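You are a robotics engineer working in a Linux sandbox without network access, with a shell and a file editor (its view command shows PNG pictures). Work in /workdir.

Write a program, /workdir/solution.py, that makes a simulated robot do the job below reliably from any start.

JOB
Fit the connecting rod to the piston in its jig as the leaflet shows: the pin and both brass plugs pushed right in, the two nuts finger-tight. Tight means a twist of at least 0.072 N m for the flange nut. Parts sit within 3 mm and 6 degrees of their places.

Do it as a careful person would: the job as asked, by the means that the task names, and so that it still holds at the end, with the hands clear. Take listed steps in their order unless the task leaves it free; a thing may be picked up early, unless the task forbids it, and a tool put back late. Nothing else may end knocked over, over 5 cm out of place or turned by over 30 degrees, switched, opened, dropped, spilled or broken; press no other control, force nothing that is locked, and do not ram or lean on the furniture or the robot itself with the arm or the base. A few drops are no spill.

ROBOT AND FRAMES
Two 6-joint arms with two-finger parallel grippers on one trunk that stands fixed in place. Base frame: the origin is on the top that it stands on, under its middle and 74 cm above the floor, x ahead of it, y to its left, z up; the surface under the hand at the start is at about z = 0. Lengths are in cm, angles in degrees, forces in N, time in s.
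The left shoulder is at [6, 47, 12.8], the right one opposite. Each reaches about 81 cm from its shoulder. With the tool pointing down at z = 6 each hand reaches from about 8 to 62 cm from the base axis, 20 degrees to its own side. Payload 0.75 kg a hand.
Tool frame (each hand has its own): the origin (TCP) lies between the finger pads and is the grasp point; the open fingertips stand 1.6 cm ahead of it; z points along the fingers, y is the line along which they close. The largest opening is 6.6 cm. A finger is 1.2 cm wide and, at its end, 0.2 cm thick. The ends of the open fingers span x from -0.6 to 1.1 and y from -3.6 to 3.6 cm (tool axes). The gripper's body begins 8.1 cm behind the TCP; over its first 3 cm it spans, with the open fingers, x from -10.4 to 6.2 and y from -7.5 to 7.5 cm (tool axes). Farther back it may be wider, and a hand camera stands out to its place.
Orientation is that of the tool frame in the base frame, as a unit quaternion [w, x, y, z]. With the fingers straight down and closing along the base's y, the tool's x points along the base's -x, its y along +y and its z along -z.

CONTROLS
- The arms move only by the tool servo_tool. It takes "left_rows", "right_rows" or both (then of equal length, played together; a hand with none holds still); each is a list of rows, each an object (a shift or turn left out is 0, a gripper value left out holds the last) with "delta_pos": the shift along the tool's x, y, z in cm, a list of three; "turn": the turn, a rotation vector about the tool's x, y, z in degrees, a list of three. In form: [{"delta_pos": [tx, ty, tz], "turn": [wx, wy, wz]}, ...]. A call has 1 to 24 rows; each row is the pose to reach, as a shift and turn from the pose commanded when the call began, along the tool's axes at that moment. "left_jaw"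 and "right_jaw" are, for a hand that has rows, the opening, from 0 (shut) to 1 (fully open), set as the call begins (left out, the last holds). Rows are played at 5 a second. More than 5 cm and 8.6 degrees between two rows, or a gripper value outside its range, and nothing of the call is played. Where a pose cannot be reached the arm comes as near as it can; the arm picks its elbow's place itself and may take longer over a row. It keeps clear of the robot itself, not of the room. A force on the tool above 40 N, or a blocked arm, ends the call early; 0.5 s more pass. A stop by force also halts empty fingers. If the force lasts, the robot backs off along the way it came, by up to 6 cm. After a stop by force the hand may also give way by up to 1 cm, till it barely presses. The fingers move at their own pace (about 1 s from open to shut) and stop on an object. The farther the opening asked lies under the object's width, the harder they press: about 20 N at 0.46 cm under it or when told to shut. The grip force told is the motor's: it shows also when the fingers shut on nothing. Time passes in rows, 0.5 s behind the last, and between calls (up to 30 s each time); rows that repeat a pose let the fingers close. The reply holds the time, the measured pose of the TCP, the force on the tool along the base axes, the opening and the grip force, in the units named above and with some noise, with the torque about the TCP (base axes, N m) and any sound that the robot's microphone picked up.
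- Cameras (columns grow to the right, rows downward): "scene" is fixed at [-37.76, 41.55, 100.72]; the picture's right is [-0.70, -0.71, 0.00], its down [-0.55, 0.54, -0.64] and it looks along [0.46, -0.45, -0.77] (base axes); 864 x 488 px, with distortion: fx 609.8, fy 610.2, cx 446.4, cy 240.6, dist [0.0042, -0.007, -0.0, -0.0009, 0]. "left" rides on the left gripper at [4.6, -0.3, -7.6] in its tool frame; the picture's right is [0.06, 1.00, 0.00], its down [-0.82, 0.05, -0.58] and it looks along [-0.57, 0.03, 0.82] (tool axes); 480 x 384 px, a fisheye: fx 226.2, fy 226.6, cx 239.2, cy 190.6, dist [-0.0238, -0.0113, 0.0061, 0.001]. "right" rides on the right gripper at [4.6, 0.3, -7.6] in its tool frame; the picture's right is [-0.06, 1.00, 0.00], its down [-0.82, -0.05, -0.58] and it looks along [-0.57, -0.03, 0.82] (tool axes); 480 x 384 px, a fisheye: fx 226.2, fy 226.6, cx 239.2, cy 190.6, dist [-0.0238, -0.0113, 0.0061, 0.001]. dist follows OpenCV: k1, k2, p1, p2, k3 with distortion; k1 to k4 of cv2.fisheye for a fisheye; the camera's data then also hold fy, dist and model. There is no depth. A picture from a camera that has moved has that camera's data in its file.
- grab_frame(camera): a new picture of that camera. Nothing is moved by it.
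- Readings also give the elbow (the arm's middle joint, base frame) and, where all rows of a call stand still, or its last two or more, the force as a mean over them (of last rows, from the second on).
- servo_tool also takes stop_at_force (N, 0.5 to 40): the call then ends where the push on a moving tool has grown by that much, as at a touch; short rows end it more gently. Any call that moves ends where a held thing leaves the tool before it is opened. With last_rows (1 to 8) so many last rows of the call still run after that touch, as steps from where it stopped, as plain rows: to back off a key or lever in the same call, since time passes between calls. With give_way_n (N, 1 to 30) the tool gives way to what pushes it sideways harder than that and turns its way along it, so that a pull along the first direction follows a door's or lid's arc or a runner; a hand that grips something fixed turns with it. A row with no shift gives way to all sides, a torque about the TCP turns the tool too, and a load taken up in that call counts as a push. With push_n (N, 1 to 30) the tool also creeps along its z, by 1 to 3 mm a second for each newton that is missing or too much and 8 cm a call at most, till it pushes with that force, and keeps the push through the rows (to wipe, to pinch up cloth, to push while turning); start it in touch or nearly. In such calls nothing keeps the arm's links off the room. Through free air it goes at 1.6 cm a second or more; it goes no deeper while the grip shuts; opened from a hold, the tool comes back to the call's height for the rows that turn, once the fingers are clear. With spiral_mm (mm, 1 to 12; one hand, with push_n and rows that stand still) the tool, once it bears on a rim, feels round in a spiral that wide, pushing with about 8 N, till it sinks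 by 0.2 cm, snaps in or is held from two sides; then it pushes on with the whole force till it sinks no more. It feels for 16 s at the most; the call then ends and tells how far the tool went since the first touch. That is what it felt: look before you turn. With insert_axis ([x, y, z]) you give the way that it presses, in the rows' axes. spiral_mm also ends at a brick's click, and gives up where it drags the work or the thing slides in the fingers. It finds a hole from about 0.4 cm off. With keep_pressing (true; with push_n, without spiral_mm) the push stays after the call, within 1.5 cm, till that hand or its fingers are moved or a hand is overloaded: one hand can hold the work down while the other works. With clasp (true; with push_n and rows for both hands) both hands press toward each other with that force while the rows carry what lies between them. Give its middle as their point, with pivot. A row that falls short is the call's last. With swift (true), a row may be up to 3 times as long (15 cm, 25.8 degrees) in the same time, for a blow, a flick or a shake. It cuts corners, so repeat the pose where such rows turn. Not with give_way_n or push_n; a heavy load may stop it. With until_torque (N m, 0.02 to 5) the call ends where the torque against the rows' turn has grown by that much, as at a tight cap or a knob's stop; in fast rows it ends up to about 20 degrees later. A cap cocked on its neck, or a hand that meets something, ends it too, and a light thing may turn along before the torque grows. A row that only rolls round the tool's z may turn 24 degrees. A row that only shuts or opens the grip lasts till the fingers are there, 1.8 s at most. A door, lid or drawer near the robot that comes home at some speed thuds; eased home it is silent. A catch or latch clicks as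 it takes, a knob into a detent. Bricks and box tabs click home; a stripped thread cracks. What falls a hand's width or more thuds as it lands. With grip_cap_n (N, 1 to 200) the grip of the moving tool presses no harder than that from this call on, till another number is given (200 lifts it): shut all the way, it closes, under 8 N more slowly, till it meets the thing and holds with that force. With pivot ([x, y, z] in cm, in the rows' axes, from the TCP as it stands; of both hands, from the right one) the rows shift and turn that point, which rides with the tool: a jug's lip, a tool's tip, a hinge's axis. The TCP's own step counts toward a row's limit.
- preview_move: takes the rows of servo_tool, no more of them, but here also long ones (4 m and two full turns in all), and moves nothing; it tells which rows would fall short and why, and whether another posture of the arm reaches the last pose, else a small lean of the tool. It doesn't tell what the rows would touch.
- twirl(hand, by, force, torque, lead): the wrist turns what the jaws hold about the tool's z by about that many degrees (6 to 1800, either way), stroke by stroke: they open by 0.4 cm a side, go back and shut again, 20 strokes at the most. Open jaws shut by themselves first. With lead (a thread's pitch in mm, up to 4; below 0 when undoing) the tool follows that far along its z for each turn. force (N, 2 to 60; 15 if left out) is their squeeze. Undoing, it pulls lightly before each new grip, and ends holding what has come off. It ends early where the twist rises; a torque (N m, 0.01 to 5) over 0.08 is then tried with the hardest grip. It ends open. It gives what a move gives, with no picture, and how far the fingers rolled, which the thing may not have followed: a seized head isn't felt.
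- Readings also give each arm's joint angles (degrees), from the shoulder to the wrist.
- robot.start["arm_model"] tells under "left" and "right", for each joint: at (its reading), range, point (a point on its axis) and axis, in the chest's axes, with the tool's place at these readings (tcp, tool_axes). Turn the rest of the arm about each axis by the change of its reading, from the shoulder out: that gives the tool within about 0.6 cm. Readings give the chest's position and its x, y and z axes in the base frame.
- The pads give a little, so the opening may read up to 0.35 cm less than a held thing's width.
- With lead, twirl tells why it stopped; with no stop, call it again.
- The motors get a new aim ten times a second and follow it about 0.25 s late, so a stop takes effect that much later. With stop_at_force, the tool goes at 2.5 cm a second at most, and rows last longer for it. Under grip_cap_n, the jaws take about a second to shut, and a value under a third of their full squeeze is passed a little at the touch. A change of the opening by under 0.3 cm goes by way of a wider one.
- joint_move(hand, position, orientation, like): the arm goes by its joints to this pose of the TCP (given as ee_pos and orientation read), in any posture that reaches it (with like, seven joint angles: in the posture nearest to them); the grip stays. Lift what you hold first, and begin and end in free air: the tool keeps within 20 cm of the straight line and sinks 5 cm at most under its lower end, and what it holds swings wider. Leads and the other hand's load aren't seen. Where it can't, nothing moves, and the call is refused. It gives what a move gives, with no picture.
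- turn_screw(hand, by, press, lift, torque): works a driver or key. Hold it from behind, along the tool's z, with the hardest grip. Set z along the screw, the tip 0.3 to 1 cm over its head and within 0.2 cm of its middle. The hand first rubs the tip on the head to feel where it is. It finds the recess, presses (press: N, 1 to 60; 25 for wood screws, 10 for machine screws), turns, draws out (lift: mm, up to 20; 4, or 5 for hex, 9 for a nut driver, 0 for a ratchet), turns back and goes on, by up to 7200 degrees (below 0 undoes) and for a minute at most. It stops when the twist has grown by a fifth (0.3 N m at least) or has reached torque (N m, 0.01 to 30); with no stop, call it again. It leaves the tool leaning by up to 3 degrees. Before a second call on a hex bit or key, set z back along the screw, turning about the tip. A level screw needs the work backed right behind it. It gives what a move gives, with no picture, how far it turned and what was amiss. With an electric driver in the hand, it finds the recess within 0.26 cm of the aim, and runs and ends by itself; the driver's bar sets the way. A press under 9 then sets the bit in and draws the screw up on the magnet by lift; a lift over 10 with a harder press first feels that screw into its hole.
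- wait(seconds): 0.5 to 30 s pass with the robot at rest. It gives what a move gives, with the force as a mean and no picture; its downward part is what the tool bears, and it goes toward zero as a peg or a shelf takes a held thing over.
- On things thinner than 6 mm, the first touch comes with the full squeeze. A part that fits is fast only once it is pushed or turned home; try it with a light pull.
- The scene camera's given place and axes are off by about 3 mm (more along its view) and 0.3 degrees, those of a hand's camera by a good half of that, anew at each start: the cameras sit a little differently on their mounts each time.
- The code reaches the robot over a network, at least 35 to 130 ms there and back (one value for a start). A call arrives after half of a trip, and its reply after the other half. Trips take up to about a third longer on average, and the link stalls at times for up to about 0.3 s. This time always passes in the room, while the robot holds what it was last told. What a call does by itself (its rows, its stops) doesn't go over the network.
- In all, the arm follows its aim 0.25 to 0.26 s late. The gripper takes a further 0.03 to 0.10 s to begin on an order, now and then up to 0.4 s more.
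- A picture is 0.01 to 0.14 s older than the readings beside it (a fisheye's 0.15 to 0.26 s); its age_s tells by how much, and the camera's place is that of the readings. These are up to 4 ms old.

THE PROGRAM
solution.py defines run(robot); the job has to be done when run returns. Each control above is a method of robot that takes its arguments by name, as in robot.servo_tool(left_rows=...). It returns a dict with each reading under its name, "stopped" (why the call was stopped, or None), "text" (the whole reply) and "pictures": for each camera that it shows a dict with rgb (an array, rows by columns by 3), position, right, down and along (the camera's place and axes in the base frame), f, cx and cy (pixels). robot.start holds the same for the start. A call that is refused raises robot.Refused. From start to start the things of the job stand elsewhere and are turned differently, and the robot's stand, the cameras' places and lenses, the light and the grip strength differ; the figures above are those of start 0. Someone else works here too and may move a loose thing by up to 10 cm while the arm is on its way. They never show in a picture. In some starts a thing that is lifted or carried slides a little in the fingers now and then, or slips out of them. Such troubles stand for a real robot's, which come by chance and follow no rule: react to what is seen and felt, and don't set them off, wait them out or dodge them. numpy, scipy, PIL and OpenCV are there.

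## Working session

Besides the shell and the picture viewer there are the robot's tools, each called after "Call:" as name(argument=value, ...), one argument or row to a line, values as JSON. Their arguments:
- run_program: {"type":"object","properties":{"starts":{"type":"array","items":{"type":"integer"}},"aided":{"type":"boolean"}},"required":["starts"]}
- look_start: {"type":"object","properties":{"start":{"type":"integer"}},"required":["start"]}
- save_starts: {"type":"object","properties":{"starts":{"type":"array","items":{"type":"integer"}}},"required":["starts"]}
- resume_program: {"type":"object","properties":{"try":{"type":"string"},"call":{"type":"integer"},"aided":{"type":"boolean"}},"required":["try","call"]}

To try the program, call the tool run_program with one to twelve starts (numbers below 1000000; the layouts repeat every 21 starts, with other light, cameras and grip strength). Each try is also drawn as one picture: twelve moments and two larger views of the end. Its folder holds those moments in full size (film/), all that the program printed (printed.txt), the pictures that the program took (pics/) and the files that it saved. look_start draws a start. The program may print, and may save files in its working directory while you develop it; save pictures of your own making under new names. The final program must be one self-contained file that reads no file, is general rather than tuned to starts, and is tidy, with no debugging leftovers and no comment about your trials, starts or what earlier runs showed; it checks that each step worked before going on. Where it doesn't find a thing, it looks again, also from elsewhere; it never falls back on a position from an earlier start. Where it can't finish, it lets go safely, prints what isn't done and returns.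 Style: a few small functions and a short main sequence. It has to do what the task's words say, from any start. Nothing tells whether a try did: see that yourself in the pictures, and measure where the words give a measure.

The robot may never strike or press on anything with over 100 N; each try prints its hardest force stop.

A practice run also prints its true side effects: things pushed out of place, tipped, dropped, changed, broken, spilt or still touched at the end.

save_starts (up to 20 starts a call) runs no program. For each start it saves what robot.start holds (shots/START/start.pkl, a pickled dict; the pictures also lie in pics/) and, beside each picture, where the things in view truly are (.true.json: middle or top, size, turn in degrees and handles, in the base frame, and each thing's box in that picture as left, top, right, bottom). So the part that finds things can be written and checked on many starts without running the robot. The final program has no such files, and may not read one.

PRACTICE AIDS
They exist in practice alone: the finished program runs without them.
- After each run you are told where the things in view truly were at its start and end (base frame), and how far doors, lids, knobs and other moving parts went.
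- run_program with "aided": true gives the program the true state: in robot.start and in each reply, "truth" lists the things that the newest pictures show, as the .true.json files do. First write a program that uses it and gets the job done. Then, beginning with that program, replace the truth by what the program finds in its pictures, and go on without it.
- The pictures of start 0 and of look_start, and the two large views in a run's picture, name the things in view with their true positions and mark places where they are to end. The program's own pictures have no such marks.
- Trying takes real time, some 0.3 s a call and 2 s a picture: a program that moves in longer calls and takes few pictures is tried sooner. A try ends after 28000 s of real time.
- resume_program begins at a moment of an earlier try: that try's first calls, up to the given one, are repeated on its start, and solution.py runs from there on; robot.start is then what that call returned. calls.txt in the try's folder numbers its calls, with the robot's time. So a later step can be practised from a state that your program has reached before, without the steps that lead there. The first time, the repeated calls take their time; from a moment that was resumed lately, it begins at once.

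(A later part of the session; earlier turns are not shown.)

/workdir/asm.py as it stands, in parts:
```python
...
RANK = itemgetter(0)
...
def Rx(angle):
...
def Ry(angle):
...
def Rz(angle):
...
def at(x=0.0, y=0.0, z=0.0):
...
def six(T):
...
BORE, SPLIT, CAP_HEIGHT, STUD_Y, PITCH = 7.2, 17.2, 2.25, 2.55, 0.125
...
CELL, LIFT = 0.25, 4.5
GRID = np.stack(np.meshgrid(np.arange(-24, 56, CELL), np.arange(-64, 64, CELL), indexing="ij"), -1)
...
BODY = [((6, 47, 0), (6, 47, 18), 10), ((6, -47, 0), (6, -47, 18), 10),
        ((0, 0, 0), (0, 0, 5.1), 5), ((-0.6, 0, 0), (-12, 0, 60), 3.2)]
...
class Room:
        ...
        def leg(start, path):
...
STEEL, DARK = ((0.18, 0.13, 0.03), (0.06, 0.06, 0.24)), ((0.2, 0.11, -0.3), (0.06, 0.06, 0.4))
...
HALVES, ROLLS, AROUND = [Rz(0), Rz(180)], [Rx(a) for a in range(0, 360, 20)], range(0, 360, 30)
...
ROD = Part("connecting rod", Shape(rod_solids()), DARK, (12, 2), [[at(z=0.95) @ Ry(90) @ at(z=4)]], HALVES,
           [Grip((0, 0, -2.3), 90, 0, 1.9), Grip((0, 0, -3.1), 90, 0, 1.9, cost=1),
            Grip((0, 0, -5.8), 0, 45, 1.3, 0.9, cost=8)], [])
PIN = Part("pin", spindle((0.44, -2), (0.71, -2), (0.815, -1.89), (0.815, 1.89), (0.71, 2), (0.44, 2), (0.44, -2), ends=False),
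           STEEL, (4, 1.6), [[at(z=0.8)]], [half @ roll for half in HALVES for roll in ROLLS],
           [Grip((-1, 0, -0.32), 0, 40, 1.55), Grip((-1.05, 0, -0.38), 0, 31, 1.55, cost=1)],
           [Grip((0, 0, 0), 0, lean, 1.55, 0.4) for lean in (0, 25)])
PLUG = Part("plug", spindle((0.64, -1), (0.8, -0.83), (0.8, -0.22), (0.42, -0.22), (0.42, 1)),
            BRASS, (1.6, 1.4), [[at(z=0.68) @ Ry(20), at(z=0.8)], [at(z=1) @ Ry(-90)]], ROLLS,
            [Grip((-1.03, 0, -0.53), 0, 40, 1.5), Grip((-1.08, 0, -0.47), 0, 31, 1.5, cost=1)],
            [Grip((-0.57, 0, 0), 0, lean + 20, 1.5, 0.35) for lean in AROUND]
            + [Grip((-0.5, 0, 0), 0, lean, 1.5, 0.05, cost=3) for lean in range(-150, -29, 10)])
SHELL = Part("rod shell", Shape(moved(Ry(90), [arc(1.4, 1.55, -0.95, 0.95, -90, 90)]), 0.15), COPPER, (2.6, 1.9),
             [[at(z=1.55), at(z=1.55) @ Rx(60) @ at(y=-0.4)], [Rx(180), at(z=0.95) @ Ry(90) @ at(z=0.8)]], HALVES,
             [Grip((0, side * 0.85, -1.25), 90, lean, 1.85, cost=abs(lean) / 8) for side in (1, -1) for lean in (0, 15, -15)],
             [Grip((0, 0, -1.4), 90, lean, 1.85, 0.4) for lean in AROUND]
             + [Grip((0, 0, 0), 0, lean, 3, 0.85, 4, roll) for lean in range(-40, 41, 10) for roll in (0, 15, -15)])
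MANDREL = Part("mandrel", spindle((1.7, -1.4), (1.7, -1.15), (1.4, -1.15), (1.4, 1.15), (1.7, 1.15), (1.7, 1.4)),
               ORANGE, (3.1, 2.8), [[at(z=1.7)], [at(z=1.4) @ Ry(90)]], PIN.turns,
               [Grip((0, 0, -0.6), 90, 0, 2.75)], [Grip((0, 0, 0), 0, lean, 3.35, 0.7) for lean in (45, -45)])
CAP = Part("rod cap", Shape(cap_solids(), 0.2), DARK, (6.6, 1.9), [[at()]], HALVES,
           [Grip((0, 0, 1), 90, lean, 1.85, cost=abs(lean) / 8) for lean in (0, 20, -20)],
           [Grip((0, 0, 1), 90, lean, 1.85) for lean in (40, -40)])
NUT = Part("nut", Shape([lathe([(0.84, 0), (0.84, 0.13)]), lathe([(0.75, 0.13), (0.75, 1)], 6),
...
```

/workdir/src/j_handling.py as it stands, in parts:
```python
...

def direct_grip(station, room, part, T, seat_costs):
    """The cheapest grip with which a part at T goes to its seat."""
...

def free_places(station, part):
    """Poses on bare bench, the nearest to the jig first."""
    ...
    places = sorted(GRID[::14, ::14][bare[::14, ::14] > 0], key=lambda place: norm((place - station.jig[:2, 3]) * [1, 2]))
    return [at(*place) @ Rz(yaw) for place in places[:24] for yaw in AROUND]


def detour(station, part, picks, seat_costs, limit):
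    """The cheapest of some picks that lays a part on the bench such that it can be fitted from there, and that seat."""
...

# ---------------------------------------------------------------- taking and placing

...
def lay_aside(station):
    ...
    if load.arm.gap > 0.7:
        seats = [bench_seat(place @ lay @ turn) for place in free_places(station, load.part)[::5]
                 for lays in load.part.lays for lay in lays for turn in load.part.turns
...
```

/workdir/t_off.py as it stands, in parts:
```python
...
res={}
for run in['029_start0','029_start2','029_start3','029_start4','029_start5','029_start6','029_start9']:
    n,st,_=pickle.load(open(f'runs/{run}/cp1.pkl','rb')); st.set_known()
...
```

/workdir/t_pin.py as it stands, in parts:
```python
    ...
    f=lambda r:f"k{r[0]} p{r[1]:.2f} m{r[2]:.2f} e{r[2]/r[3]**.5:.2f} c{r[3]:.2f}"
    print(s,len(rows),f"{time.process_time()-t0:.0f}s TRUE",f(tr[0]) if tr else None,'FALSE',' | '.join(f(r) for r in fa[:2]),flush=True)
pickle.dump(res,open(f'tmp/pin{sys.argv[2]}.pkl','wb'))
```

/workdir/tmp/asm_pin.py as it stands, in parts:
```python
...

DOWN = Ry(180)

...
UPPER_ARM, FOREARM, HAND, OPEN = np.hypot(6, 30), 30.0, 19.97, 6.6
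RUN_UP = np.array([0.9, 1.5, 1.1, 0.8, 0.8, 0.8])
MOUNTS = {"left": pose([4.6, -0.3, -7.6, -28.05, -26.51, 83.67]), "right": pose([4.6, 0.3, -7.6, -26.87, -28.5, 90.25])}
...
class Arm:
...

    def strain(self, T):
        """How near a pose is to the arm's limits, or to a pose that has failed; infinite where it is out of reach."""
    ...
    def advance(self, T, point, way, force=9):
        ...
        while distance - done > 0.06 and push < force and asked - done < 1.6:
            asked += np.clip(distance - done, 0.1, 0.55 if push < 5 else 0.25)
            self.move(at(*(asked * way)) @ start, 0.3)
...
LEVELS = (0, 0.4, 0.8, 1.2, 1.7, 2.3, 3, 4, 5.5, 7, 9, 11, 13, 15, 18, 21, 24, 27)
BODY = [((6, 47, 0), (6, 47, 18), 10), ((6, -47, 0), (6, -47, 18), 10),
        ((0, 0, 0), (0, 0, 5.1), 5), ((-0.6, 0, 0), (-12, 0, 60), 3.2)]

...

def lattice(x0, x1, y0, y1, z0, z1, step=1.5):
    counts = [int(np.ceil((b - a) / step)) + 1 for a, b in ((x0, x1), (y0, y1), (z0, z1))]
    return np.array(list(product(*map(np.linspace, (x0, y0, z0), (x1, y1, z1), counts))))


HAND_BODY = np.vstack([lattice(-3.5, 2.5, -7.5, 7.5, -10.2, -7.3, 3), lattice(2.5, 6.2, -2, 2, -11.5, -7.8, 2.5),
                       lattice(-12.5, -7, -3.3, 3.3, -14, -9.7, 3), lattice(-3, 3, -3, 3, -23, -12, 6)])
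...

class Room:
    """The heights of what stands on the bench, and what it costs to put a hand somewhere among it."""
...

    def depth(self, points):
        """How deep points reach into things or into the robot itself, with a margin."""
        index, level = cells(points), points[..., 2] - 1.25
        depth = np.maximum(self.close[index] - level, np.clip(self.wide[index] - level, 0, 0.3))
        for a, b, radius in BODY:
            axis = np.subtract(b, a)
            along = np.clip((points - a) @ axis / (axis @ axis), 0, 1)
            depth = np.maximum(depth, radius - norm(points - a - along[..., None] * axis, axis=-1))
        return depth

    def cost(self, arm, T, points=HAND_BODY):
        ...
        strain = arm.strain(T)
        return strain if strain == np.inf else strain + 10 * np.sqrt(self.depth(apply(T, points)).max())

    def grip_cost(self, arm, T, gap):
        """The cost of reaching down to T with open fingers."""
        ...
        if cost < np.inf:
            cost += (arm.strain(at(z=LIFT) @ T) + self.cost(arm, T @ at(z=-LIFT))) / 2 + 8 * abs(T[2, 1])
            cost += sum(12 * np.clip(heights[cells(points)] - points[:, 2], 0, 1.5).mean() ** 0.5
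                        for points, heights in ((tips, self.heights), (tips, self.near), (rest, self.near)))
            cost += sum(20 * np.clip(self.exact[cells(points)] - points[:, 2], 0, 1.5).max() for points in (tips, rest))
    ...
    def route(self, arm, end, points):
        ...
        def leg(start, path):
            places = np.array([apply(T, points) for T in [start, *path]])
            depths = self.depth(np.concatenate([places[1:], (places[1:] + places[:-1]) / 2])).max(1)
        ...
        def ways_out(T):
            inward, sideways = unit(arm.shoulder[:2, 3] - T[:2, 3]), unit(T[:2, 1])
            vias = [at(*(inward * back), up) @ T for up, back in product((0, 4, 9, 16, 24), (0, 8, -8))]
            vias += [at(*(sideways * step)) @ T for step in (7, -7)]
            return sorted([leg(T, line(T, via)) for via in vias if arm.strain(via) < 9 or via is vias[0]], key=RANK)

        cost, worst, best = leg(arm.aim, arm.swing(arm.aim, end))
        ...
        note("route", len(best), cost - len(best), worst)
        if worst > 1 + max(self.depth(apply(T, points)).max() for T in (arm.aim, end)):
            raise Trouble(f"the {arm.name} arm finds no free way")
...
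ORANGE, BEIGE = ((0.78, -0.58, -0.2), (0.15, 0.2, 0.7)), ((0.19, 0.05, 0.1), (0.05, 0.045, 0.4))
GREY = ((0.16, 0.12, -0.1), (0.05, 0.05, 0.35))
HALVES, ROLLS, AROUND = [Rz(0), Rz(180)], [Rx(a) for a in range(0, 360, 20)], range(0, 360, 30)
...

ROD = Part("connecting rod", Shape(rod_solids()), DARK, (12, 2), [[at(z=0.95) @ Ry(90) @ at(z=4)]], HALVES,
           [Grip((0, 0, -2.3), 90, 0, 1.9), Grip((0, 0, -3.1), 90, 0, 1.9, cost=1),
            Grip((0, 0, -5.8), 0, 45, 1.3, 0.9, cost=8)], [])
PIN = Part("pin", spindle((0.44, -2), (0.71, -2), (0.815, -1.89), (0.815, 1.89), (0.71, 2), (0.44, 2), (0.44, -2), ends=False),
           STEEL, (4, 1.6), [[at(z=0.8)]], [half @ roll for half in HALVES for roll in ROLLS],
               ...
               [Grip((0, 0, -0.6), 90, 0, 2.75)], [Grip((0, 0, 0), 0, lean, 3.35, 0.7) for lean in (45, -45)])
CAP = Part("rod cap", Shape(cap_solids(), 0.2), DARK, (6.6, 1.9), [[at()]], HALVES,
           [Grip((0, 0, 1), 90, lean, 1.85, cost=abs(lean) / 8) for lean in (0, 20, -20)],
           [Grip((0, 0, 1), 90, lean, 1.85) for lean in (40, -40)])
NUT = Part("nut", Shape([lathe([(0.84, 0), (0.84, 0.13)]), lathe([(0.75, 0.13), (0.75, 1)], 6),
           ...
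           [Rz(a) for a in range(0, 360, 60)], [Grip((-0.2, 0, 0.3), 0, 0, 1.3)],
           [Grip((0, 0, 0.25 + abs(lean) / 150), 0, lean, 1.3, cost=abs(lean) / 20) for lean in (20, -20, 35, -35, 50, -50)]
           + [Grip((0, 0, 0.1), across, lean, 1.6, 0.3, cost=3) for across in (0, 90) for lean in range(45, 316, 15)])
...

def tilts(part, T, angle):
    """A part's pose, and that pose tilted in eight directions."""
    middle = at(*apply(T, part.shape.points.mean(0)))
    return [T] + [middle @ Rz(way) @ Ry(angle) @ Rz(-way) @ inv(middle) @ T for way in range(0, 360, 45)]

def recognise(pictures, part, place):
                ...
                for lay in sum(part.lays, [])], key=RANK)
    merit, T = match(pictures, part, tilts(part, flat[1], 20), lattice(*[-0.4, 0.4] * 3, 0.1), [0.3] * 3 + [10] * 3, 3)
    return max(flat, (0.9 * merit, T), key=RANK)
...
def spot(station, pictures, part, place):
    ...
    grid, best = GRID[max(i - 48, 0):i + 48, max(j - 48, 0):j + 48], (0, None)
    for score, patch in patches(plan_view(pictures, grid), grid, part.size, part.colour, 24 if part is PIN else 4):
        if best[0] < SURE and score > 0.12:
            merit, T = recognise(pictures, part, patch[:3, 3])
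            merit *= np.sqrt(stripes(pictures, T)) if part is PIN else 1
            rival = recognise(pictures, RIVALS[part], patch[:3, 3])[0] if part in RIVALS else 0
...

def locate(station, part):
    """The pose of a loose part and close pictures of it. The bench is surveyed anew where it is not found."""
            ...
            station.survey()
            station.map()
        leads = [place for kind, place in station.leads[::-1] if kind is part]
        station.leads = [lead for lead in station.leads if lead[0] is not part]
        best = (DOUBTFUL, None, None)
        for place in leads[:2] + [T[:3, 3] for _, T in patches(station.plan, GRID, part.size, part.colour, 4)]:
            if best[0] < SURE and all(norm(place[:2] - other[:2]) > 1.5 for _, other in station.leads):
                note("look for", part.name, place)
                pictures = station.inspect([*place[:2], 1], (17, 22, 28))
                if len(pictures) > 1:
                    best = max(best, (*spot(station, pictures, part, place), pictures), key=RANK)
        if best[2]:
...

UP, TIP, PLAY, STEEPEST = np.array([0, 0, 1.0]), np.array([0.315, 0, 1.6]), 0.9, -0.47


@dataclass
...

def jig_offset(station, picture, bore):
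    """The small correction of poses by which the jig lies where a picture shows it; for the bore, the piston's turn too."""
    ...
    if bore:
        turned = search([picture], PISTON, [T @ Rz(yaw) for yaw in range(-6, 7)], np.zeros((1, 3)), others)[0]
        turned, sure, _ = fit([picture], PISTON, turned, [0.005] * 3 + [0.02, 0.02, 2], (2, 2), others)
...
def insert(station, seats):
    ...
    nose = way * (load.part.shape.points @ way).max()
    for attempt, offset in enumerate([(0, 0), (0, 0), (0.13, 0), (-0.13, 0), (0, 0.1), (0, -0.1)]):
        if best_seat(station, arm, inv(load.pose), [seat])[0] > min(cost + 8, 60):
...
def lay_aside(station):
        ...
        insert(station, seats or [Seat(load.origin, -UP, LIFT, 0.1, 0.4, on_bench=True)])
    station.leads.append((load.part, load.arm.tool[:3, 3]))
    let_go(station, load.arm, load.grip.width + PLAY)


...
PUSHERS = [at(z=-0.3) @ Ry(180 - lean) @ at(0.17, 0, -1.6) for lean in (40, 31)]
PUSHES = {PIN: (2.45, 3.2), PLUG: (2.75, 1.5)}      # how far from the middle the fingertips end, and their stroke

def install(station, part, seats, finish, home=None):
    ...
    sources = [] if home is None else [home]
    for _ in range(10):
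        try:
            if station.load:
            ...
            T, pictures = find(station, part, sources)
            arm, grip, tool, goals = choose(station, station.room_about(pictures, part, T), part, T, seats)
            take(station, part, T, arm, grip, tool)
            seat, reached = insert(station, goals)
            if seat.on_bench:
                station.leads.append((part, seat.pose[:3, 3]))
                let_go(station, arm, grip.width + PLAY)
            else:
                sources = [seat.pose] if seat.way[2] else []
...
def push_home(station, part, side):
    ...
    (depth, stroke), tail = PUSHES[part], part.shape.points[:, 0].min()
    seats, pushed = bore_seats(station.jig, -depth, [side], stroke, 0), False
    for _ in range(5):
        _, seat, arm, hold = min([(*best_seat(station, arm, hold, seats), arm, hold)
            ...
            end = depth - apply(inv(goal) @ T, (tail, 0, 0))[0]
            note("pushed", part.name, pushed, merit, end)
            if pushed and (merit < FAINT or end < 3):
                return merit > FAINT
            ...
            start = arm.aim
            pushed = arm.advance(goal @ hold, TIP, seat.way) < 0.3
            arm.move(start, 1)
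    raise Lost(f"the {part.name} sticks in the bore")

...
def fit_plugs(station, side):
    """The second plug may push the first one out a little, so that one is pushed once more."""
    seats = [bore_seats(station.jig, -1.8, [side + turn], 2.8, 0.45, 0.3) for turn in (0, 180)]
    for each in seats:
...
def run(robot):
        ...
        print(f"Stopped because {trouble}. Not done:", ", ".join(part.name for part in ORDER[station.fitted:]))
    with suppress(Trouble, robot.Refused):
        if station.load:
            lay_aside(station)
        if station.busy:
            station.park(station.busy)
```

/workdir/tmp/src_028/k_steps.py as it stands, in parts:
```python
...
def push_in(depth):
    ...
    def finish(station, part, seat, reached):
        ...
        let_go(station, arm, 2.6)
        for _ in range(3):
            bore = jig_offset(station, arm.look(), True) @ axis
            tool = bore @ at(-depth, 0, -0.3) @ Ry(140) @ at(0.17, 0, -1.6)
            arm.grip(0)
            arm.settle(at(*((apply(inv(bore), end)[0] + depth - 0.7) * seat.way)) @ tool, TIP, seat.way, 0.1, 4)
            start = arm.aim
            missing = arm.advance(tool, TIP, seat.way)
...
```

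```bash
cd /workdir && python - <<'E'
from ed import sub
# --- arm: forearm, hub, finer advance
sub('d','''    def strain(self, T):''','''    def body(self, T, points):
        """Where some points of the hand lie with the tool at T, and the underside of the forearm."""
        q = self.joints_for(T)
        forearm = self.shoulder @ Rz(q[0]) @ Ry(q[1]) @ at(6, 0, 30) @ Ry(q[2] - 90)
        return np.vstack([apply(T, points), apply(forearm, UNDERSIDE)])

    def drawn_in(self, T):
        """The pose with the arm raised and drawn in, its waist and wrist being turned as for T."""
        q = self.joints_for(T)
        return self.tool_at(np.array([q[0], -19, 91, 0, 109, q[5]]))

    def strain(self, T):''')
sub('d','''RUN_UP = np''','''UNDERSIDE = lattice(13, 33, -3.3, 3.3, -3.3, -3.3, 2.5)
RUN_UP = np''')
sub('d','asked += np.clip(distance - done, 0.1, 0.55 if push < 5 else 0.25)','asked += np.clip(0.6 * (distance - done), 0.1, 0.55 if push < 5 else 0.25)')
lat='''def lattice(x0, x1, y0, y1, z0, z1, step=1.5):
    counts = [int(np.ceil((b - a) / step)) + 1 for a, b in ((x0, x1), (y0, y1), (z0, z1))]
    return np.array(list(product(*map(np.linspace, (x0, y0, z0), (x1, y1, z1), counts))))


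'''
sub('f',lat,'')
sub('a','DOWN = Ry(180)',lat+'DOWN = Ry(180)')
# --- room
sub('f','''BODY = [((6, 47, 0), (6, 47, 18), 10), ((6, -47, 0), (6, -47, 18), 10),
        ((0, 0, 0), (0, 0, 5.1), 5), ((-0.6, 0, 0), (-12, 0, 60), 3.2)]''',
'''BODY = [((0, 0, 0), (0, 0, 5.1), 5, 4), ((-0.6, 0, 0), (-12, 0, 60), 3.2, 4),      # capsules: ends, radius, weight
        *[((6, y, 0), (6, y, top), *rest) for y in (47, -47) for top, *rest in ((5.1, 10.8, 4), (16, 8.5, 1))]]''')
sub('f','for a, b, radius in BODY:','for a, b, radius, weight in BODY:')
sub('f','np.maximum(depth, radius - norm(points - a - along[..., None] * axis, axis=-1))\n        return depth',
 'np.maximum(depth, weight * (radius - norm(points - a - along[..., None] * axis, axis=-1)))\n        return depth')
sub('f','''    def depth(self, points):
        """How deep points reach into things or into the robot itself, with a margin."""
        index, level = cells(points), points[..., 2] - 1.25
        depth = np.maximum(self.close[index] - level, np.clip(self.wide[index] - level, 0, 0.3))
        for a, b, radius, weight in BODY:
            axis = np.subtract(b, a)
            along = np.clip((points - a) @ axis / (axis @ axis), 0, 1)
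            depth = np.maximum(depth, weight * (radius - norm(points - a - along[..., None] * axis, axis=-1)))
        return depth
''','''    def depth(self, points):
        """How deep points reach into things or into the robot itself, with a margin."""
        index, level = cells(points), points[..., 2] - 1.25
        return np.max([self.close[index] - level, np.clip(self.wide[index] - level, 0, 0.3), in_robot(points)], 0)
''')
sub('f','''BODY = [((0, 0, 0), (0, 0, 5.1), 5, 4), ((-0.6, 0, 0), (-12, 0, 60), 3.2, 4),      # capsules: ends, radius, weight
        *[((6, y, 0), (6, y, top), *rest) for y in (47, -47) for top, *rest in ((5.1, 10.8, 4), (16, 8.5, 1))]]''',
'''CAPSULES = ((0, 0, 5.1, 5, 4), (-0.6, -11.4, 60, 3.2, 4), (6, 0, 5.1, 10.8, 4), (6, 0, 16, 8.5, 1))''')
sub('f','''CAPSULES = ((0, 0, 5.1, 5, 4), (-0.6, -11.4, 60, 3.2, 4), (6, 0, 5.1, 10.8, 4), (6, 0, 16, 8.5, 1))''',
'''BODY = (((0, 0, 0), (0, 0, 5.1), 5, 4), ((-0.6, 0, 0), (-11.4, 0, 60), 3.2, 4),     # capsules: foot, axis, radius, weight
        ((6, 47, 0), (0, 0, 5.1), 10.8, 4), ((6, 47, 0), (0, 0, 16), 8.5, 1))''')
sub('f','''class Room:''','''def in_robot(points):
    """How deep points reach into the robot's trunk or into a foot of its arms, with a margin."""
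    points, depth = np.where([False, True, False], abs(points), points), 0
    for foot, axis, radius, weight in BODY:
        along = np.clip((points - foot) @ axis / np.dot(axis, axis), 0, 1)
        depth = np.maximum(depth, weight * (radius - norm(points - foot - along[..., None] * axis, axis=-1)))
    return depth


class Room:''')
sub('f','self.depth(apply(T, points)).max())\n\n    def grip_cost','self.depth(arm.body(T, points)).max())\n\n    def grip_cost')
sub('f','''            cost += (arm.strain(at(z=LIFT) @ T) + self.cost(arm, T @ at(z=-LIFT))) / 2 + 8 * abs(T[2, 1])
''','''            cost += (arm.strain(at(z=LIFT) @ T) + self.cost(arm, T @ at(z=-LIFT))) / 2 + 8 * abs(T[2, 1])
            cost += 10 * np.sqrt(in_robot(rest).max())
''')
sub('f','places = np.array([apply(T, points) for T in [start, *path]])','places = np.array([arm.body(T, points) for T in [start, *path]])')
sub('f','''            return sorted([leg(T, line(T, via)) for via in vias if arm.strain(via) < 9 or via is vias[0]], key=RANK)
''','''            ways = [leg(T, line(T, via)) for via in vias if arm.strain(via) < 9 or via is vias[0]]
            inward = min([leg(T, path + arm.swing(path[-1], arm.drawn_in(path[-1]))) for *_, path in ways], key=RANK)
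            return sorted([*ways, inward], key=RANK)
''')
sub('f','''            inward, sideways = unit(arm.shoulder[:2, 3] - T[:2, 3]), unit(T[:2, 1])
            vias = [at(*(inward * back), up) @ T for''','''            home, sideways = unit(arm.shoulder[:2, 3] - T[:2, 3]), unit(T[:2, 1])
            vias = [at(*(home * back), up) @ T for''')
sub('f','max(self.depth(apply(T, points)).max() for T in (arm.aim, end))','max(self.depth(arm.body(T, points)).max() for T in (arm.aim, end))')
# --- parts
sub('g','''GREY = ((0.16, 0.12, -0.1), (0.05, 0.05, 0.35))''','''GREY, WHITE = ((0.16, 0.12, -0.1), (0.05, 0.05, 0.35)), ((0.19, 0.11, 0.33), (0.07, 0.06, 0.3))
GLEAM = ((0.18, 0.13, 0.1), (0.06, 0.06, 0.6))''')
sub('g','''ROD = Part("connecting rod", Shape(rod_solids()), DARK, (12, 2), [[at(z=0.95) @ Ry(90) @ at(z=4)]], HALVES,
           [Grip((0, 0, -2.3), 90, 0, 1.9), Grip((0, 0, -3.1), 90, 0, 1.9, cost=1),
            Grip((0, 0, -5.8), 0, 45, 1.3, 0.9, cost=8)], [])''',
'''ROD = Part("connecting rod", Shape(rod_solids()), DARK, (12, 2),
           [[at(z=0.95) @ Ry(90) @ at(z=4), at(z=2.86) @ Rx(74.3) @ at(z=4)]], HALVES,
           [Grip((0, 0, -2.3), 90, 0, 1.9), Grip((0, 0, -3.1), 90, 0, 1.9, cost=1),
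            Grip((0, 0, -5.8), 0, 45, 1.3, 0.9, cost=8), *[Grip((0, 0, -2.4), 90, lean, 1.9, cost=8) for lean in (24, -24)]], [])''')
sub('g','''CAP = Part("rod cap", Shape(cap_solids(), 0.2), DARK, (6.6, 1.9), [[at()]], HALVES,''',
'''CAP = Part("rod cap", Shape(cap_solids(), 0.2), DARK, (6.6, 1.9),
           [[at()], [at(0, 1.1, 3.5) @ Rx(90)], [at(-1.1, 0, 0.92) @ Ry(90), at(z=2.25) @ Rx(180)]], HALVES,''')
sub('g','''           [Grip((0, 0, 1), 90, lean, 1.85) for lean in (40, -40)])''',
'''           [Grip((0, y * np.sign(lean), 1.1), 90, lean, 1.85, 0.4) for y in (0.3, 2) for lean in (40, -40, 50, -50)]
           + [Grip((0, 2.1 * np.sign(lean), 1.1), 90, lean, 1.85, 0.4) for lean in (130, -130, 140, -140)]
           + [Grip((0, -2.6, 1.12), 0, lean, 2.25, 0.4, roll=90) for lean in (40, -40, 50, -50)])''')
sub('g','''           [Grip((0, 0, 0.25 + abs(lean) / 150), 0, lean, 1.3, cost=abs(lean) / 20) for lean in (20, -20, 35, -35, 50, -50)]''',
'''           [Grip((0, 0, 0.25 + abs(lean) / 150), across, lean, width, cost=abs(lean) / 20 + across / 30)
            for across, width in ((0, 1.3), (90, 1.4)) for lean in (20, -20, 35, -35, 50, -50)]''')
sub('g','''    merit, T = match(pictures, part, tilts(part, flat[1], 20), lattice''','''    merit, T = match(pictures, part, tilts(part, flat[1], 20, 40), lattice''')
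sub('g','''def tilts(part, T, angle):
    """A part's pose, and that pose tilted in eight directions."""
    middle = at(*apply(T, part.shape.points.mean(0)))
    return [T] + [middle @ Rz(way) @ Ry(angle) @ Rz(-way) @ inv(middle) @ T for way in range(0, 360, 45)]''',
'''def tilts(part, T, *angles):
    """A part's pose, and that pose tilted in eight directions."""
    middle = at(*apply(T, part.shape.points.mean(0)))
    return [T] + [middle @ Rz(way) @ Ry(angle) @ Rz(-way) @ inv(middle) @ T for angle, way in product(angles, range(0, 360, 45))]''')
# --- finding
sub('i','merit *= np.sqrt(stripes(pictures, T)) if part is PIN else 1','merit *= 1.2 * np.sqrt(stripes(pictures, T)) if part is PIN else 1')
sub('i','''def locate(station, part):''','''def likely_places(station, part):
    """Where the survey suggests that a part lies. The pin hardly stands out, so its holder is a clue too."""
    found = patches(station.plan, GRID, part.size, GLEAM if part is PIN else part.colour, 6)
    if part is PIN:
        found[1:1] = patches(station.plan[::2, ::2], GRID[::2, ::2], (17.6, 4.8), WHITE, 1)
    return [T[:3, 3] for _, T in found]


def locate(station, part):''')
sub('i','''            station.map()
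        leads = [place for kind, place in station.leads[::-1] if kind is part]
        station.leads = [lead for lead in station.leads if lead[0] is not part]
        best = (DOUBTFUL, None, None)
        for place in leads[:2] + [T[:3, 3] for _, T in patches(station.plan, GRID, part.size, part.colour, 4)]:
            if best[0] < SURE and all(norm(place[:2] - other[:2]) > 1.5 for _, other in station.leads):
                note("look for", part.name, place)
''','''            station.map()
        leads = [place for kind, place in station.leads[::-1] if kind is part]
        station.leads = [lead for lead in station.leads if lead[0] is not part and not attempt]
        best, visited = (DOUBTFUL, None, None), []
        for place in leads[:2] + likely_places(station, part):
            if (best[0] < SURE and all(norm(place[:2] - other[:2]) > 1.5 for _, other in station.leads)
                    and all(norm(place[:2] - other[:2]) > 5 for other in visited)):
                note("look for", part.name, place)
                visited.append(place)
''')
sub('i','''    for score, patch in patches(plan_view(pictures, grid), grid, part.size, part.colour, 24 if part is PIN else 4):
        if''','''    found = patches(plan_view(pictures, grid), grid, part.size, part.colour, 24 if part is PIN else 4)
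    for score, patch in found + [(1, at(*place))]:
        if''')
# --- handling
sub('j','range(-6, 7)','range(-4, 5)')
sub('j','enumerate([(0, 0), (0, 0), (0.13, 0), (-0.13, 0), (0, 0.1), (0, -0.1)])','enumerate(FEELERS)')
sub('j','''np.array([0.315, 0, 1.6]), 0.9, -0.47
''','''np.array([0.315, 0, 1.6]), 0.9, -0.47
FEELERS = ((0, 0), (0, 0), (0.13, 0), (-0.13, 0), (0, 0.1), (0, -0.1), (0, 0), (0.23, 0), (-0.23, 0))
''')
sub('j','''    station.leads.append((load.part, load.arm.tool[:3, 3]))
    let_go(station, load.arm, load.grip.width + PLAY)
''','''    put_down(station)
''')
sub('j','''def jig_offset(''','''def put_down(station):
    """Let the load go on the bench and put it on the map."""
    load = station.load
    points = apply(load.arm.tool, load.points)
    station.leads.append((load.part, points.mean(0)))
    if load.arm.gap > 0.7:
        np.maximum.at(station.carved, cells(points), points[:, 2].max())
        station.set_known()
    let_go(station, load.arm, load.grip.width + PLAY)


def jig_offset(''')
# --- steps
sub('k','''                station.leads.append((part, seat.pose[:3, 3]))
                let_go(station, arm, grip.width + PLAY)
''','''                put_down(station)
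''')
sub('k','for _ in range(10):\n        try:','for _ in range(14):\n        try:')
sub('k','PLUG: (2.75, 1.5)}','PLUG: (2.85, 1.5)}')
sub('k','seats, pushed = bore_seats(station.jig, -depth, [side], stroke, 0), False\n    for _ in range(5):','seats, pushes = bore_seats(station.jig, -depth, [side], stroke, 0), 0\n    for _ in range(6):')
sub('k','note("pushed", part.name, pushed, merit, end)\n            if pushed and (merit < FAINT or end < 3):','note("pushed", part.name, pushes, merit, end)\n            if pushes and (merit < FAINT or end < 3 + pushes / 10):')
sub('k','''            pushed = arm.advance(goal @ hold, TIP, seat.way) < 0.3
''','''            arm.advance(goal @ hold, TIP, seat.way)
            pushes += 1
''')
sub('k','[side + turn], 2.8, 0.45, 0.3)','[side + turn], 2.8, 0.2, 0.45)')
sub('k','''    with suppress(Trouble, robot.Refused):
        if station.load:
            lay_aside(station)
        if station.busy:
            station.park(station.busy)''','''    for _ in range(3):
        with suppress(Trouble, robot.Refused):
            if station.load:
                lay_aside(station)
            if station.busy:
                station.park(station.busy)''')
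E
python build.py && python -c "import asm" && cat > t_lays.py <<'E'
from t_route import *
import sys
last=[None]
asm.note=lambda *a: last.__setitem__(0,a) if a[0]=='choose' else None
st=cp('029_start3',2); jig=st.jig; rod=jig@at(z=SPLIT); st.load=None
SE={ROD:top_seats(rod,4.3,.05),PIN:bore_seats(jig,0,(0,180),5.7,2.35,.9),PLUG:bore_seats(jig,-1.8,[0],2.8,.2,.45),SHELL:top_seats(rod,2.2,.5),MANDREL:top_seats(rod,2.6,.05),CAP:top_seats(rod,4,.8),NUT:top_seats(rod@at(0,STUD_Y,CAP_HEIGHT),1.7,.75,.2,turns=[Rz(a) for a in AROUND],roll=-115)}
rng=np.random.default_rng(int(sys.argv[1]))
for part in eval(sys.argv[2]):
    if part is ROD: st.set_known(**{ROD.name:[]})
    else: st.set_known(**{ROD.name:moved(rod,ROD.shape.solids)})
    places=free_places(st,part)
    for rank,lays in enumerate(part.lays):
        for k,lay in enumerate(lays):
            for rep in range(2):
                T=places[rng.integers(len(places))]@Rz(rng.uniform(0,30))@lay; line_=f'{part.name} {rank}.{k} at {T[:2,3]}:'; t0=time.process_time()
                for step in range(5):
                    room=Room(st.heights,st.exact,apply(T,part.shape.points)[:,2].min())
                    try: arm,grip,tool,goals=choose(st,room,part,T,SE[part])
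                    except Trouble as e: line_+=' FAIL'; break
                    a=last[0]; g=(part.grips+part.spare).index(grip)
                    if not goals[0].on_bench: line_+=f' direct g{g} {a[3]:.0f}'; break
                    T=goals[0].pose
                    r=[(i,j) for i,l in enumerate(part.lays) for j,x in enumerate(l) for t in part.turns if norm((x@t)[2]-T[2])<.02][0]
                    line_+=f' g{g} {a[7]:.0f}->{r}'
                print(line_,f'{time.process_time()-t0:.0f}s',flush=True)
E
(python t_lays.py 0 "[ROD,CAP,NUT]" > tmp/l0.txt 2>&1 &); python t_lays.py 1 "[PIN,PLUG,SHELL,MANDREL]"; sleep 20; cat tmp/l0.txt
```

```text
1582 lines
pin 0.0 at [32.   9.5]: g2 0->(0, 0) direct g0 0 2s
pin 0.0 at [39.  -4.5]: direct g1 6 0s
plug 0.0 at [35.5  9.5]: g2 0->(0, 0) direct g0 0 0s
plug 0.0 at [42.5  6. ]: g3 0->(0, 0) direct g0 1 0s
plug 0.1 at [35.5  2.5]: g8 0->(0, 0) direct g0 0 1s
plug 0.1 at [35.5  9.5]: g2 0->(0, 0) direct g0 0 0s
plug 1.0 at [32.   2.5]: g25 3->(0, 1) g2 0->(0, 0) direct g0 0 1s
plug 1.0 at [28.5 -1. ]: g25 3->(0, 1) g2 0->(0, 0) direct g0 0 2s
rod shell 0.0 at [39. -8.]: g44 18->(0, 0) direct g0 0 1s
rod shell 0.0 at [28.5  9.5]: direct g0 0 0s
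rod shell 0.1 at [31.91  2.32]: g16 0->(0, 1) g16 0->(0, 1) g16 0->(0, 1) g16 0->(0, 1) g16 0->(0, 1) 1s
rod shell 0.1 at [38.85  2.37]: direct g4 13 0s
rod shell 1.0 at [42.5  6. ]: g11 40->(1, 0) g11 40->(1, 0) g11 40->(1, 0) g11 40->(1, 0) g11 40->(1, 0) 1s
rod shell 1.0 at [32.  6.]: g11 40->(1, 0) g11 40->(1, 0) g11 40->(1, 0) g11 40->(1, 0) g11 40->(1, 0) 1s
rod shell 1.1 at [27.73  2.71]: g23 98->(0, 0) direct g0 0 1s
rod shell 1.1 at [24.99  8.7 ]: g21 111->(0, 0) direct g4 2 1s
mandrel 0.0 at [35.5  9.5]: direct g0 0 0s
mandrel 0.0 at [35.5 13. ]: direct g0 0 0s
mandrel 1.0 at [ 14.5 -15. ]: g2 10->(0, 0) direct g0 0 3s
mandrel 1.0 at [28.5  9.5]: g2 10->(0, 0) direct g0 0 5s
connecting rod 0.0 at [40.03 30.15]: FAIL 0s
connecting rod 0.0 at [38.91 27.5 ]: FAIL 0s
connecting rod 0.1 at [31.99  4.41]: direct g4 56 0s
connecting rod 0.1 at [34.08  9.24]: direct g4 8 0s
rod cap 0.0 at [39. 13.]: direct g0 0 0s
rod cap 0.0 at [46.   9.5]: direct g0 0 0s
rod cap 1.0 at [ 31.89 -16.09]: g5 2->(0, 0) direct g0 0 0s
rod cap 1.0 at [ 34.95 -19.45]: g15 40->(1, 0) g4 19->(0, 0) direct g0 0 2s
rod cap 2.0 at [32.96 12.47]: g18 65->(1, 0) g16 40->(1, 0) g16 40->(1, 0) g16 40->(1, 0) g16 40->(1, 0) 0s
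rod cap 2.0 at [ 33.02 -18.09]: g18 112->(1, 0) g16 40->(1, 0) g16 40->(1, 0) g16 40->(1, 0) g16 40->(1, 0) 0s
rod cap 2.1 at [ 32.  -18.5]: g13 67->(1, 0) g5 29->(0, 0) direct g0 0 1s
rod cap 2.1 at [39.   2.5]: g13 45->(1, 0) g11 40->(1, 0) g5 7->(0, 0) direct g0 0 0s
nut 0.0 at [28.5  2.5]: direct g0 0 0s
nut 0.0 at [25.   9.5]: direct g0 6 0s
nut 0.1 at [28.5 -1. ]: direct g0 0 0s
nut 0.1 at [32.   2.5]: direct g0 0 0s
nut 1.0 at [35.34  2.03]: g12 7->(0, 1) direct g0 2 1s
nut 1.0 at [31.75  9.93]: g35 43->(1, 0) g6 12->(0, 1) direct g0 5 1s
nut 2.0 at [35.5  9.5]: g39 43->(1, 0) g6 19->(0, 1) direct g0 2 1s
nut 2.0 at [39.   9.5]: g39 43->(1, 0) g6 19->(0, 1) direct g0 2 1s
```

```bash
cd /workdir && python - <<'E'
from ed import sub
import re
s=open('src/j_handling.py').read()
a=s.index('def detour('); b=s.index('# ---------------------------------------------------------------- taking and placing')
s=s[:a]+'''class Planner:
    """Chooses how to take a part: for its seat at once, or to lay it on the bench first so that it is taken better."""

    def __init__(self, station, part, seats):
        self.arms, self.part, self.seats = station.arms, part, seats
        self.room, self.places = Room(station.heights, station.exact), free_places(station, part)
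        costs = {(arm, grip): best_seat(station, arm, grip.pose, seats)[0] for arm, grip in product(self.arms, part.grips)}
        self.seat_costs = {key: cost - min(costs.values()) for key, cost in costs.items() if cost < np.inf}

    def choose(self, room, T, ranks):
        """The cost, arm, grip and tool pose of the best way to take the part from T, and the seats to bring it to.

        On the way it may be put down in its lays of so many ranks.
        """
        options = [(cost + seat_cost, *pick, self.seats) for (arm, grip), seat_cost in self.seat_costs.items()
                   for cost, *pick in grips_at(room, [arm], self.part, T, [grip])]
        best = min([(UNFIT, None, None, None, None), *options], key=RANK)
        picks = grips_at(room, self.arms, self.part, T, self.part.spare + self.part.grips) if ranks and best[0] > DETOUR else []
        for rank, (cost, arm, grip, tool) in product(range(ranks), picks):
            if cost + DETOUR * (rank + 1) + 2 < best[0]:
                onward, seat = self.best_place(arm, grip, rank)
                best = min(best, (cost + DETOUR + onward, arm, grip, tool, [seat]), key=RANK)
        return best

    @lru_cache(maxsize=500)
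    def best_place(self, arm, grip, rank):
        """Where a grip best puts the part down in a lay of a rank: the cost from there on, and the seat."""
        best = (np.inf, None)
        for (k, lay), turn in product(enumerate(self.part.lays[rank]), self.part.turns):
            for n, place in enumerate(self.places if (lay @ turn @ grip.pose)[2, 2] < STEEPEST else []):
                if best[0] > DETOUR * rank + 2:
                    cost = self.room.grip_cost(arm, at(z=0.1) @ place @ lay @ turn @ grip.pose, grip.width + PLAY)
                    if cost + DETOUR * rank < min(best[0], UNFIT):
                        best = min(best, (cost + self.onward(n, rank, k if rank else 0), bench_seat(place @ lay @ turn)), key=RANK)
        return best

    @lru_cache(maxsize=2000)
    def onward(self, n, rank, k):
        return self.choose(self.room, self.places[n] @ self.part.lays[rank][k], rank)[0]


'''+s[b:]
a=s.index('def direct_grip('); b=s.index('def free_places')
s=s[:a]+s[b:]
s=s.replace('FEELERS =','DETOUR, UNFIT = 10, 150\nFEELERS =',1).replace('for place in places[:24] for yaw','for place in places[:30:3] for yaw')
open('src/j_handling.py','w').write(s)
sub('k','''            arm, grip, tool, goals = choose(station, station.room_about(pictures, part, T), part, T, seats)
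''','''            room = station.room_about(pictures, part, T)
            cost, arm, grip, tool, goals = Planner(station, part, seats).choose(room, T, len(part.lays))
            note("choose", part.name, cost, arm and (arm.name, (part.grips + part.spare).index(grip), goals[0].on_bench and six(goals[0].pose)))
            if not arm:
                raise Trouble(f"the {part.name} is out of reach")
''')
sub('j','free_places(station, load.part)[::5]','free_places(station, load.part)[::2]')
sub('g','''           [[at(z=0.95) @ Ry(90) @ at(z=4), at(z=2.86) @ Rx(74.3) @ at(z=4)]], HALVES,''','''           [[at(z=0.95) @ Ry(90) @ at(z=4)], [at(z=2.86) @ Rx(74.3) @ at(z=4)]], HALVES,''')
sub('g','''for lean in (24, -24)]], [])''','''for lean in (24, -24)]],
           [Grip((0, 0, -4.3), 0, lean, 1.4, 0.6) for lean in (65, 90, 115)]
           + [Grip((0, 0, -2.4), 90, lean, 1.9, 0.3) for lean in (50, -50, 75, -75)])''')
E
python build.py && cat > t_lays.py <<'E'
from t_route import *
import sys
st=cp('029_start3',2); jig=st.jig; rod=jig@at(z=SPLIT); st.load=None
SE={ROD:top_seats(rod,4.3,.05),PIN:bore_seats(jig,0,(0,180),5.7,2.35,.9),PLUG:bore_seats(jig,-1.8,[0],2.8,.2,.45),SHELL:top_seats(rod,2.2,.5),MANDREL:top_seats(rod,2.6,.05),CAP:top_seats(rod,4,.8),NUT:top_seats(rod@at(0,STUD_Y,CAP_HEIGHT),1.7,.75,.2,turns=[Rz(a) for a in AROUND],roll=-115)}
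rng=np.random.default_rng(int(sys.argv[1]))
for part in eval(sys.argv[2]):
    if part is ROD: st.set_known(**{ROD.name:[]})
    else: st.set_known(**{ROD.name:moved(rod,ROD.shape.solids)})
    places=free_places(st,PIN)
    for rank,lays in enumerate(part.lays):
        for k,lay in enumerate(lays if rank else lays[:1]):
            for rep in range(3):
                T=places[rng.integers(len(places))]@Rz(rng.uniform(0,30))@lay; line_=f'{part.name} {rank}.{k} at {T[:2,3]}:'; t0=time.process_time()
                for step in range(5):
                    room=Room(st.heights,st.exact,apply(T,part.shape.points)[:,2].min())
                    cost,arm,grip,tool,goals=Planner(st,part,SE[part]).choose(room,T,len(part.lays))
                    if not arm: line_+=' FAIL'; break
                    g=(part.grips+part.spare).index(grip); pc=room.grip_cost(arm,tool,grip.width+PLAY)
                    if not goals[0].on_bench: line_+=f' direct {arm.name[0]}{g} {cost:.0f}'; break
                    T=goals[0].pose; lc=room.grip_cost(arm,at(z=.1)@T@grip.pose,grip.width+PLAY)
                    r,x,t=[((i,j),x,t) for i,l in enumerate(part.lays) for j,x in enumerate(l) for t in part.turns if norm((x@t)[2]-T[2])<.02][0]
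                    if r[0]==0: T=T@inv(x@t)@part.lays[0][0]
                    line_+=f' {arm.name[0]}{g} {cost:.0f}({pc:.0f},{lc:.0f})->{r}'
                print(line_,f'{time.process_time()-t0:.0f}s',flush=True)
E
(python t_lays.py 0 "[ROD,CAP,NUT]" > tmp/l0.txt 2>&1 &); python t_lays.py 1 "[PIN,PLUG,SHELL,MANDREL]"; sleep 45; cat tmp/l0.txt
```

```text
1587 lines
pin 0.0 at [39.  -4.5]: direct l0 9 0s
pin 0.0 at [42.5  6. ]: direct r0 5 0s
pin 0.0 at [46.   9.5]: direct l1 3 0s
plug 0.0 at [42.5 13. ]: l2 10(0,0)->(0, 0) direct r0 0 0s
plug 0.0 at [35.5  6. ]: l2 10(0,0)->(0, 0) direct r0 0 0s
plug 0.0 at [46.   9.5]: l2 10(0,0)->(0, 0) direct r0 0 0s
plug 1.0 at [28.5  2.5]: l25 13(0,0)->(0, 1) direct r0 0 1s
plug 1.0 at [28.5  2.5]: l25 13(0,0)->(0, 1) direct r0 0 1s
plug 1.0 at [46.   9.5]: l25 13(0,0)->(0, 1) direct r0 0 1s
rod shell 0.0 at [ 14.5 -11.5]: direct r4 2 0s
rod shell 0.0 at [32.  6.]: direct l3 0 0s
rod shell 0.0 at [39.  -4.5]: r24 14(0,0)->(0, 0) direct l0 0 0s
rod shell 1.0 at [42.5 13. ]: FAIL 5s
rod shell 1.0 at [35.5  6. ]: FAIL 6s
rod shell 1.0 at [28.5  2.5]: FAIL 5s
rod shell 1.1 at [35.89  5.3 ]: r23 92(76,2)->(0, 0) direct r3 0 1s
rod shell 1.1 at [ 27.71 -14.89]: r23 37(21,2)->(0, 0) direct r3 0 1s
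rod shell 1.1 at [41.95 12.42]: r21 30(13,1)->(0, 0) direct l4 2 1s
mandrel 0.0 at [42.5 13. ]: direct l0 0 0s
mandrel 0.0 at [35.5  6. ]: direct l0 0 0s
mandrel 0.0 at [39.  -4.5]: direct r0 6 0s
mandrel 1.0 at [42.5  6. ]: l2 20(0,10)->(0, 0) direct l0 0 1s
mandrel 1.0 at [39.  -4.5]: l2 23(2,10)->(0, 0) direct l0 0 1s
mandrel 1.0 at [ 28.5 -15. ]: r1 27(15,2)->(0, 0) direct l0 0 2s
connecting rod 0.0 at [42.04  8.94]: FAIL 0s
connecting rod 0.0 at [ 12.43 -11.58]: FAIL 0s
connecting rod 0.0 at [30.15 -1.14]: FAIL 1s
connecting rod 1.0 at [31.74  0.42]: l11 18(0,0)->(1, 0) direct l4 8 0s
connecting rod 1.0 at [43.94  2.43]: l10 73(55,0)->(1, 0) direct l4 8 0s
connecting rod 1.0 at [ 15.58 -18.7 ]: direct r4 25 0s
rod cap 0.0 at [42.5  6. ]: direct l2 4 0s
rod cap 0.0 at [42.5 13. ]: direct l0 0 0s
rod cap 0.0 at [ 14.5 -11.5]: direct r1 2 0s
rod cap 1.0 at [46.41  8.48]: l4 10(0,0)->(0, 0) direct l0 0 0s
rod cap 1.0 at [45.92  8.4 ]: l4 10(0,0)->(0, 0) direct l0 0 0s
rod cap 1.0 at [33.06  6.31]: r15 22(0,0)->(1, 0) r5 12(0,2)->(0, 0) direct l0 0 2s
rod cap 2.0 at [28.26  3.57]: l18 28(8,0)->(1, 0) l4 10(0,0)->(0, 0) direct l0 0 1s
rod cap 2.0 at [34.54  6.54]: l16 20(0,0)->(1, 0) l4 10(0,0)->(0, 0) direct l0 0 2s
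rod cap 2.0 at [27.47  2.12]: FAIL 0s
rod cap 2.1 at [32.  6.]: l12 43(23,0)->(1, 0) l4 10(0,0)->(0, 0) direct l0 0 2s
rod cap 2.1 at [35.5  6. ]: l12 20(0,0)->(1, 0) l4 10(0,0)->(0, 0) direct l0 0 2s
rod cap 2.1 at [ 14.5 -15. ]: r14 33(0,3)->(2, 1) l12 20(0,0)->(1, 0) l4 10(0,0)->(0, 0) direct l0 0 6s
nut 0.0 at [46.   9.5]: direct l0 0 0s
nut 0.0 at [42.5 13. ]: direct l0 0 0s
nut 0.0 at [46.   9.5]: direct l0 0 0s
nut 1.0 at [ 14.22 -14.59]: r36 30(0,0)->(1, 0) l12 17(0,1)->(0, 1) direct l0 0 4s
nut 1.0 at [42.36  6.48]: l46 30(0,0)->(1, 0) l12 17(0,1)->(0, 1) direct l0 0 4s
nut 1.0 at [ 28.32 -15.47]: r36 30(0,0)->(1, 0) l12 17(0,1)->(0, 1) direct l0 0 4s
nut 2.0 at [39.  -4.5]: l45 47(13,4)->(1, 0) l12 17(0,1)->(0, 1) direct l0 0 29s
```

```bash
cd /workdir && python - <<'E'
from ed import sub
sub('g','''            Grip((0, 0, -5.8), 0, 45, 1.3, 0.9, cost=8), *[Grip((0, 0, -2.4), 90, lean, 1.9, cost=8) for lean in (24, -24)]],''',
'''            *[Grip((0, 0, -5.3), 0, lean, 1.33, 0.6, cost=8) for lean in (50, -40)],
            *[Grip((0, 0, -2.4), 90, lean, 1.9, cost=8) for lean in (24, -24)]],''')
sub('g','''[Rx(180), at(z=0.95) @ Ry(90) @ at(z=0.8)]], HALVES,''','''[at(z=0.95) @ Ry(90) @ at(z=0.8)], [Rx(180)]], HALVES,''')
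sub('g','''for lean in range(-40, 41, 10) for roll in (0, 15, -15)])''','''for lean in range(-40, 51, 10) for roll in (0, 15, -15)]
             + [Grip((0, 0, -0.6), 0, lean, 3, cost=4) for lean in (140, -130, 160, -160)])''')
sub('g','''3.35, 0.7) for lean in (45, -45)])''','''3.35, 0.7) for lean in (50, -40)])''')
sub('g','''for y in (0.3, 2) for lean in (40, -40, 50, -50)]''','''for y in (0.3, 2) for lean in (40, -40, 50)]''')
sub('g','''for lean in (130, -130, 140, -140)]''','''for lean in (-130, 140)]''')
sub('g','''roll=90) for lean in (40, -40, 50, -50)])''','''roll=90) for lean in (40, -40, 50, -50, 70, -70)])''')
E
python build.py; (python t_lays.py 2 "[ROD,CAP]" > tmp/l0.txt 2>&1 &); python t_lays.py 1 "[SHELL,MANDREL]"; sleep 5; cat tmp/l0.txt
```

```text
1589 lines
rod shell 0.0 at [39.  -4.5]: l46 28(12,2)->(0, 0) direct l0 0 1s
rod shell 0.0 at [42.5  6. ]: l23 18(2,2)->(0, 0) direct l0 0 6s
rod shell 0.0 at [46.   9.5]: direct l0 0 0s
rod shell 1.0 at [41.74 13.24]: l21 54(40,0)->(0, 0) direct l0 0 0s
rod shell 1.0 at [35.26  5.24]: l49 47(0,8)->(1, 0) l21 25(11,0)->(0, 0) direct l0 0 5s
rod shell 1.0 at [45.77 10.27]: l21 25(11,0)->(0, 0) direct l0 0 1s
rod shell 2.0 at [28.5  2.5]: l11 57(0,0)->(2, 0) l49 47(0,8)->(1, 0) l21 25(11,0)->(0, 0) direct l0 0 17s
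rod shell 2.0 at [28.5  2.5]: l13 57(0,0)->(2, 0) l49 47(0,8)->(1, 0) l21 25(11,0)->(0, 0) direct l0 0 17s
rod shell 2.0 at [46.   9.5]: l49 47(0,8)->(1, 0) l21 25(11,0)->(0, 0) direct l0 0 9s
mandrel 0.0 at [ 14.5 -11.5]: direct r0 0 0s
mandrel 0.0 at [32.  6.]: direct l0 0 0s
mandrel 0.0 at [39.  -4.5]: direct l0 5 0s
mandrel 1.0 at [42.5 13. ]: l1 10(0,0)->(0, 0) direct l0 0 0s
mandrel 1.0 at [35.5  6. ]: l1 10(0,0)->(0, 0) direct l0 0 0s
mandrel 1.0 at [28.5  2.5]: l1 10(0,0)->(0, 0) direct l0 0 0s
connecting rod 0.0 at [43.49 12.61]: FAIL 0s
connecting rod 0.0 at [33.17  2.75]: l7 22(0,0)->(0, 0) direct r3 12 1s
connecting rod 0.0 at [35.2  -5.74]: direct r3 26 0s
connecting rod 1.0 at [27.95 -1.31]: direct r5 14 0s
connecting rod 1.0 at [40.67  9.61]: direct r5 20 0s
connecting rod 1.0 at [28.98  3.62]: l12 18(0,0)->(1, 0) direct l5 8 0s
rod cap 0.0 at [35.5  6. ]: direct l0 1 0s
rod cap 0.0 at [ 14.5 -15. ]: direct r0 1 0s
rod cap 0.0 at [ 28.5 -15. ]: direct r0 0 0s
rod cap 1.0 at [37.93 -4.74]: l13 20(0,0)->(1, 0) l5 10(0,0)->(0, 0) direct l0 0 1s
rod cap 1.0 at [34.4   6.02]: l11 22(0,2)->(1, 0) l5 10(0,0)->(0, 0) direct l0 0 1s
rod cap 1.0 at [ 13.47 -15.39]: r4 17(0,7)->(0, 0) direct l0 0 0s
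rod cap 2.0 at [ 14.39 -10.41]: r14 30(0,0)->(2, 0) l14 20(0,0)->(1, 0) l4 10(0,0)->(0, 0) direct l0 0 2s
rod cap 2.0 at [ 13.79 -10.66]: r15 36(0,0)->(2, 0) l14 26(6,0)->(1, 0) l4 10(0,0)->(0, 0) direct l0 0 2s
rod cap 2.0 at [42.01  6.98]: l15 30(0,0)->(2, 0) l12 20(0,0)->(1, 0) l4 10(0,0)->(0, 0) direct l0 0 2s
rod cap 2.1 at [42.5  6. ]: l10 25(5,0)->(1, 0) l5 10(0,0)->(0, 0) direct l0 0 1s
rod cap 2.1 at [42.5 13. ]: l9 20(0,0)->(1, 0) l4 10(0,0)->(0, 0) direct l0 0 1s
rod cap 2.1 at [ 14.5 -11.5]: r10 36(12,4)->(1, 0) l5 10(0,0)->(0, 0) direct l0 0 1s
nut 2.0 at [42.5  6. ]: l39 41(0,5)->(1, 0) r6 23(10,0)->(0, 1) direct r0 0 35s
```

```bash
cd /workdir && cat t_pin3.py | head -30; python - <<'E'
from offline import *
P=pickle.load(open('tmp/plans.pkl','rb')); print(type(P),len(P)); x=P[0] if isinstance(P,list) else list(P.items())[0]; print([getattr(v,'shape',v) for v in x])
E
```

```text
from offline import *
D=pickle.load(open('tmp/plans.pkl','rb'))
for s,start,plan,bench,carved,jig in D:
    h=[x for x in TRUTH[s] if x['name']=='pin holder']
    if not h or s not in(1,3,7,8,11,12,14,15): continue
    c=np.array(h[0]['centre']); pts=apply(at(*c[:2])@Rz(h[0]['yaw']),lattice(-8,8,-2,2,0,0,.5))
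    P=patches(plan[::2,::2],GRID[::2,::2],(17.6,4.8),((.18,.12,.45),(.06,.06,.3)),3)
    print(start,plan[cells(pts)].mean(0),plan[cells(pts)].std(0),[(round(float(a),2),round(float(norm(T[:2,3]-c[:2])),1)) for a,T in P])
<class 'list'> 30
[0, 21, (320, 512, 3), (320, 512), (320, 512), (4, 4)]
```

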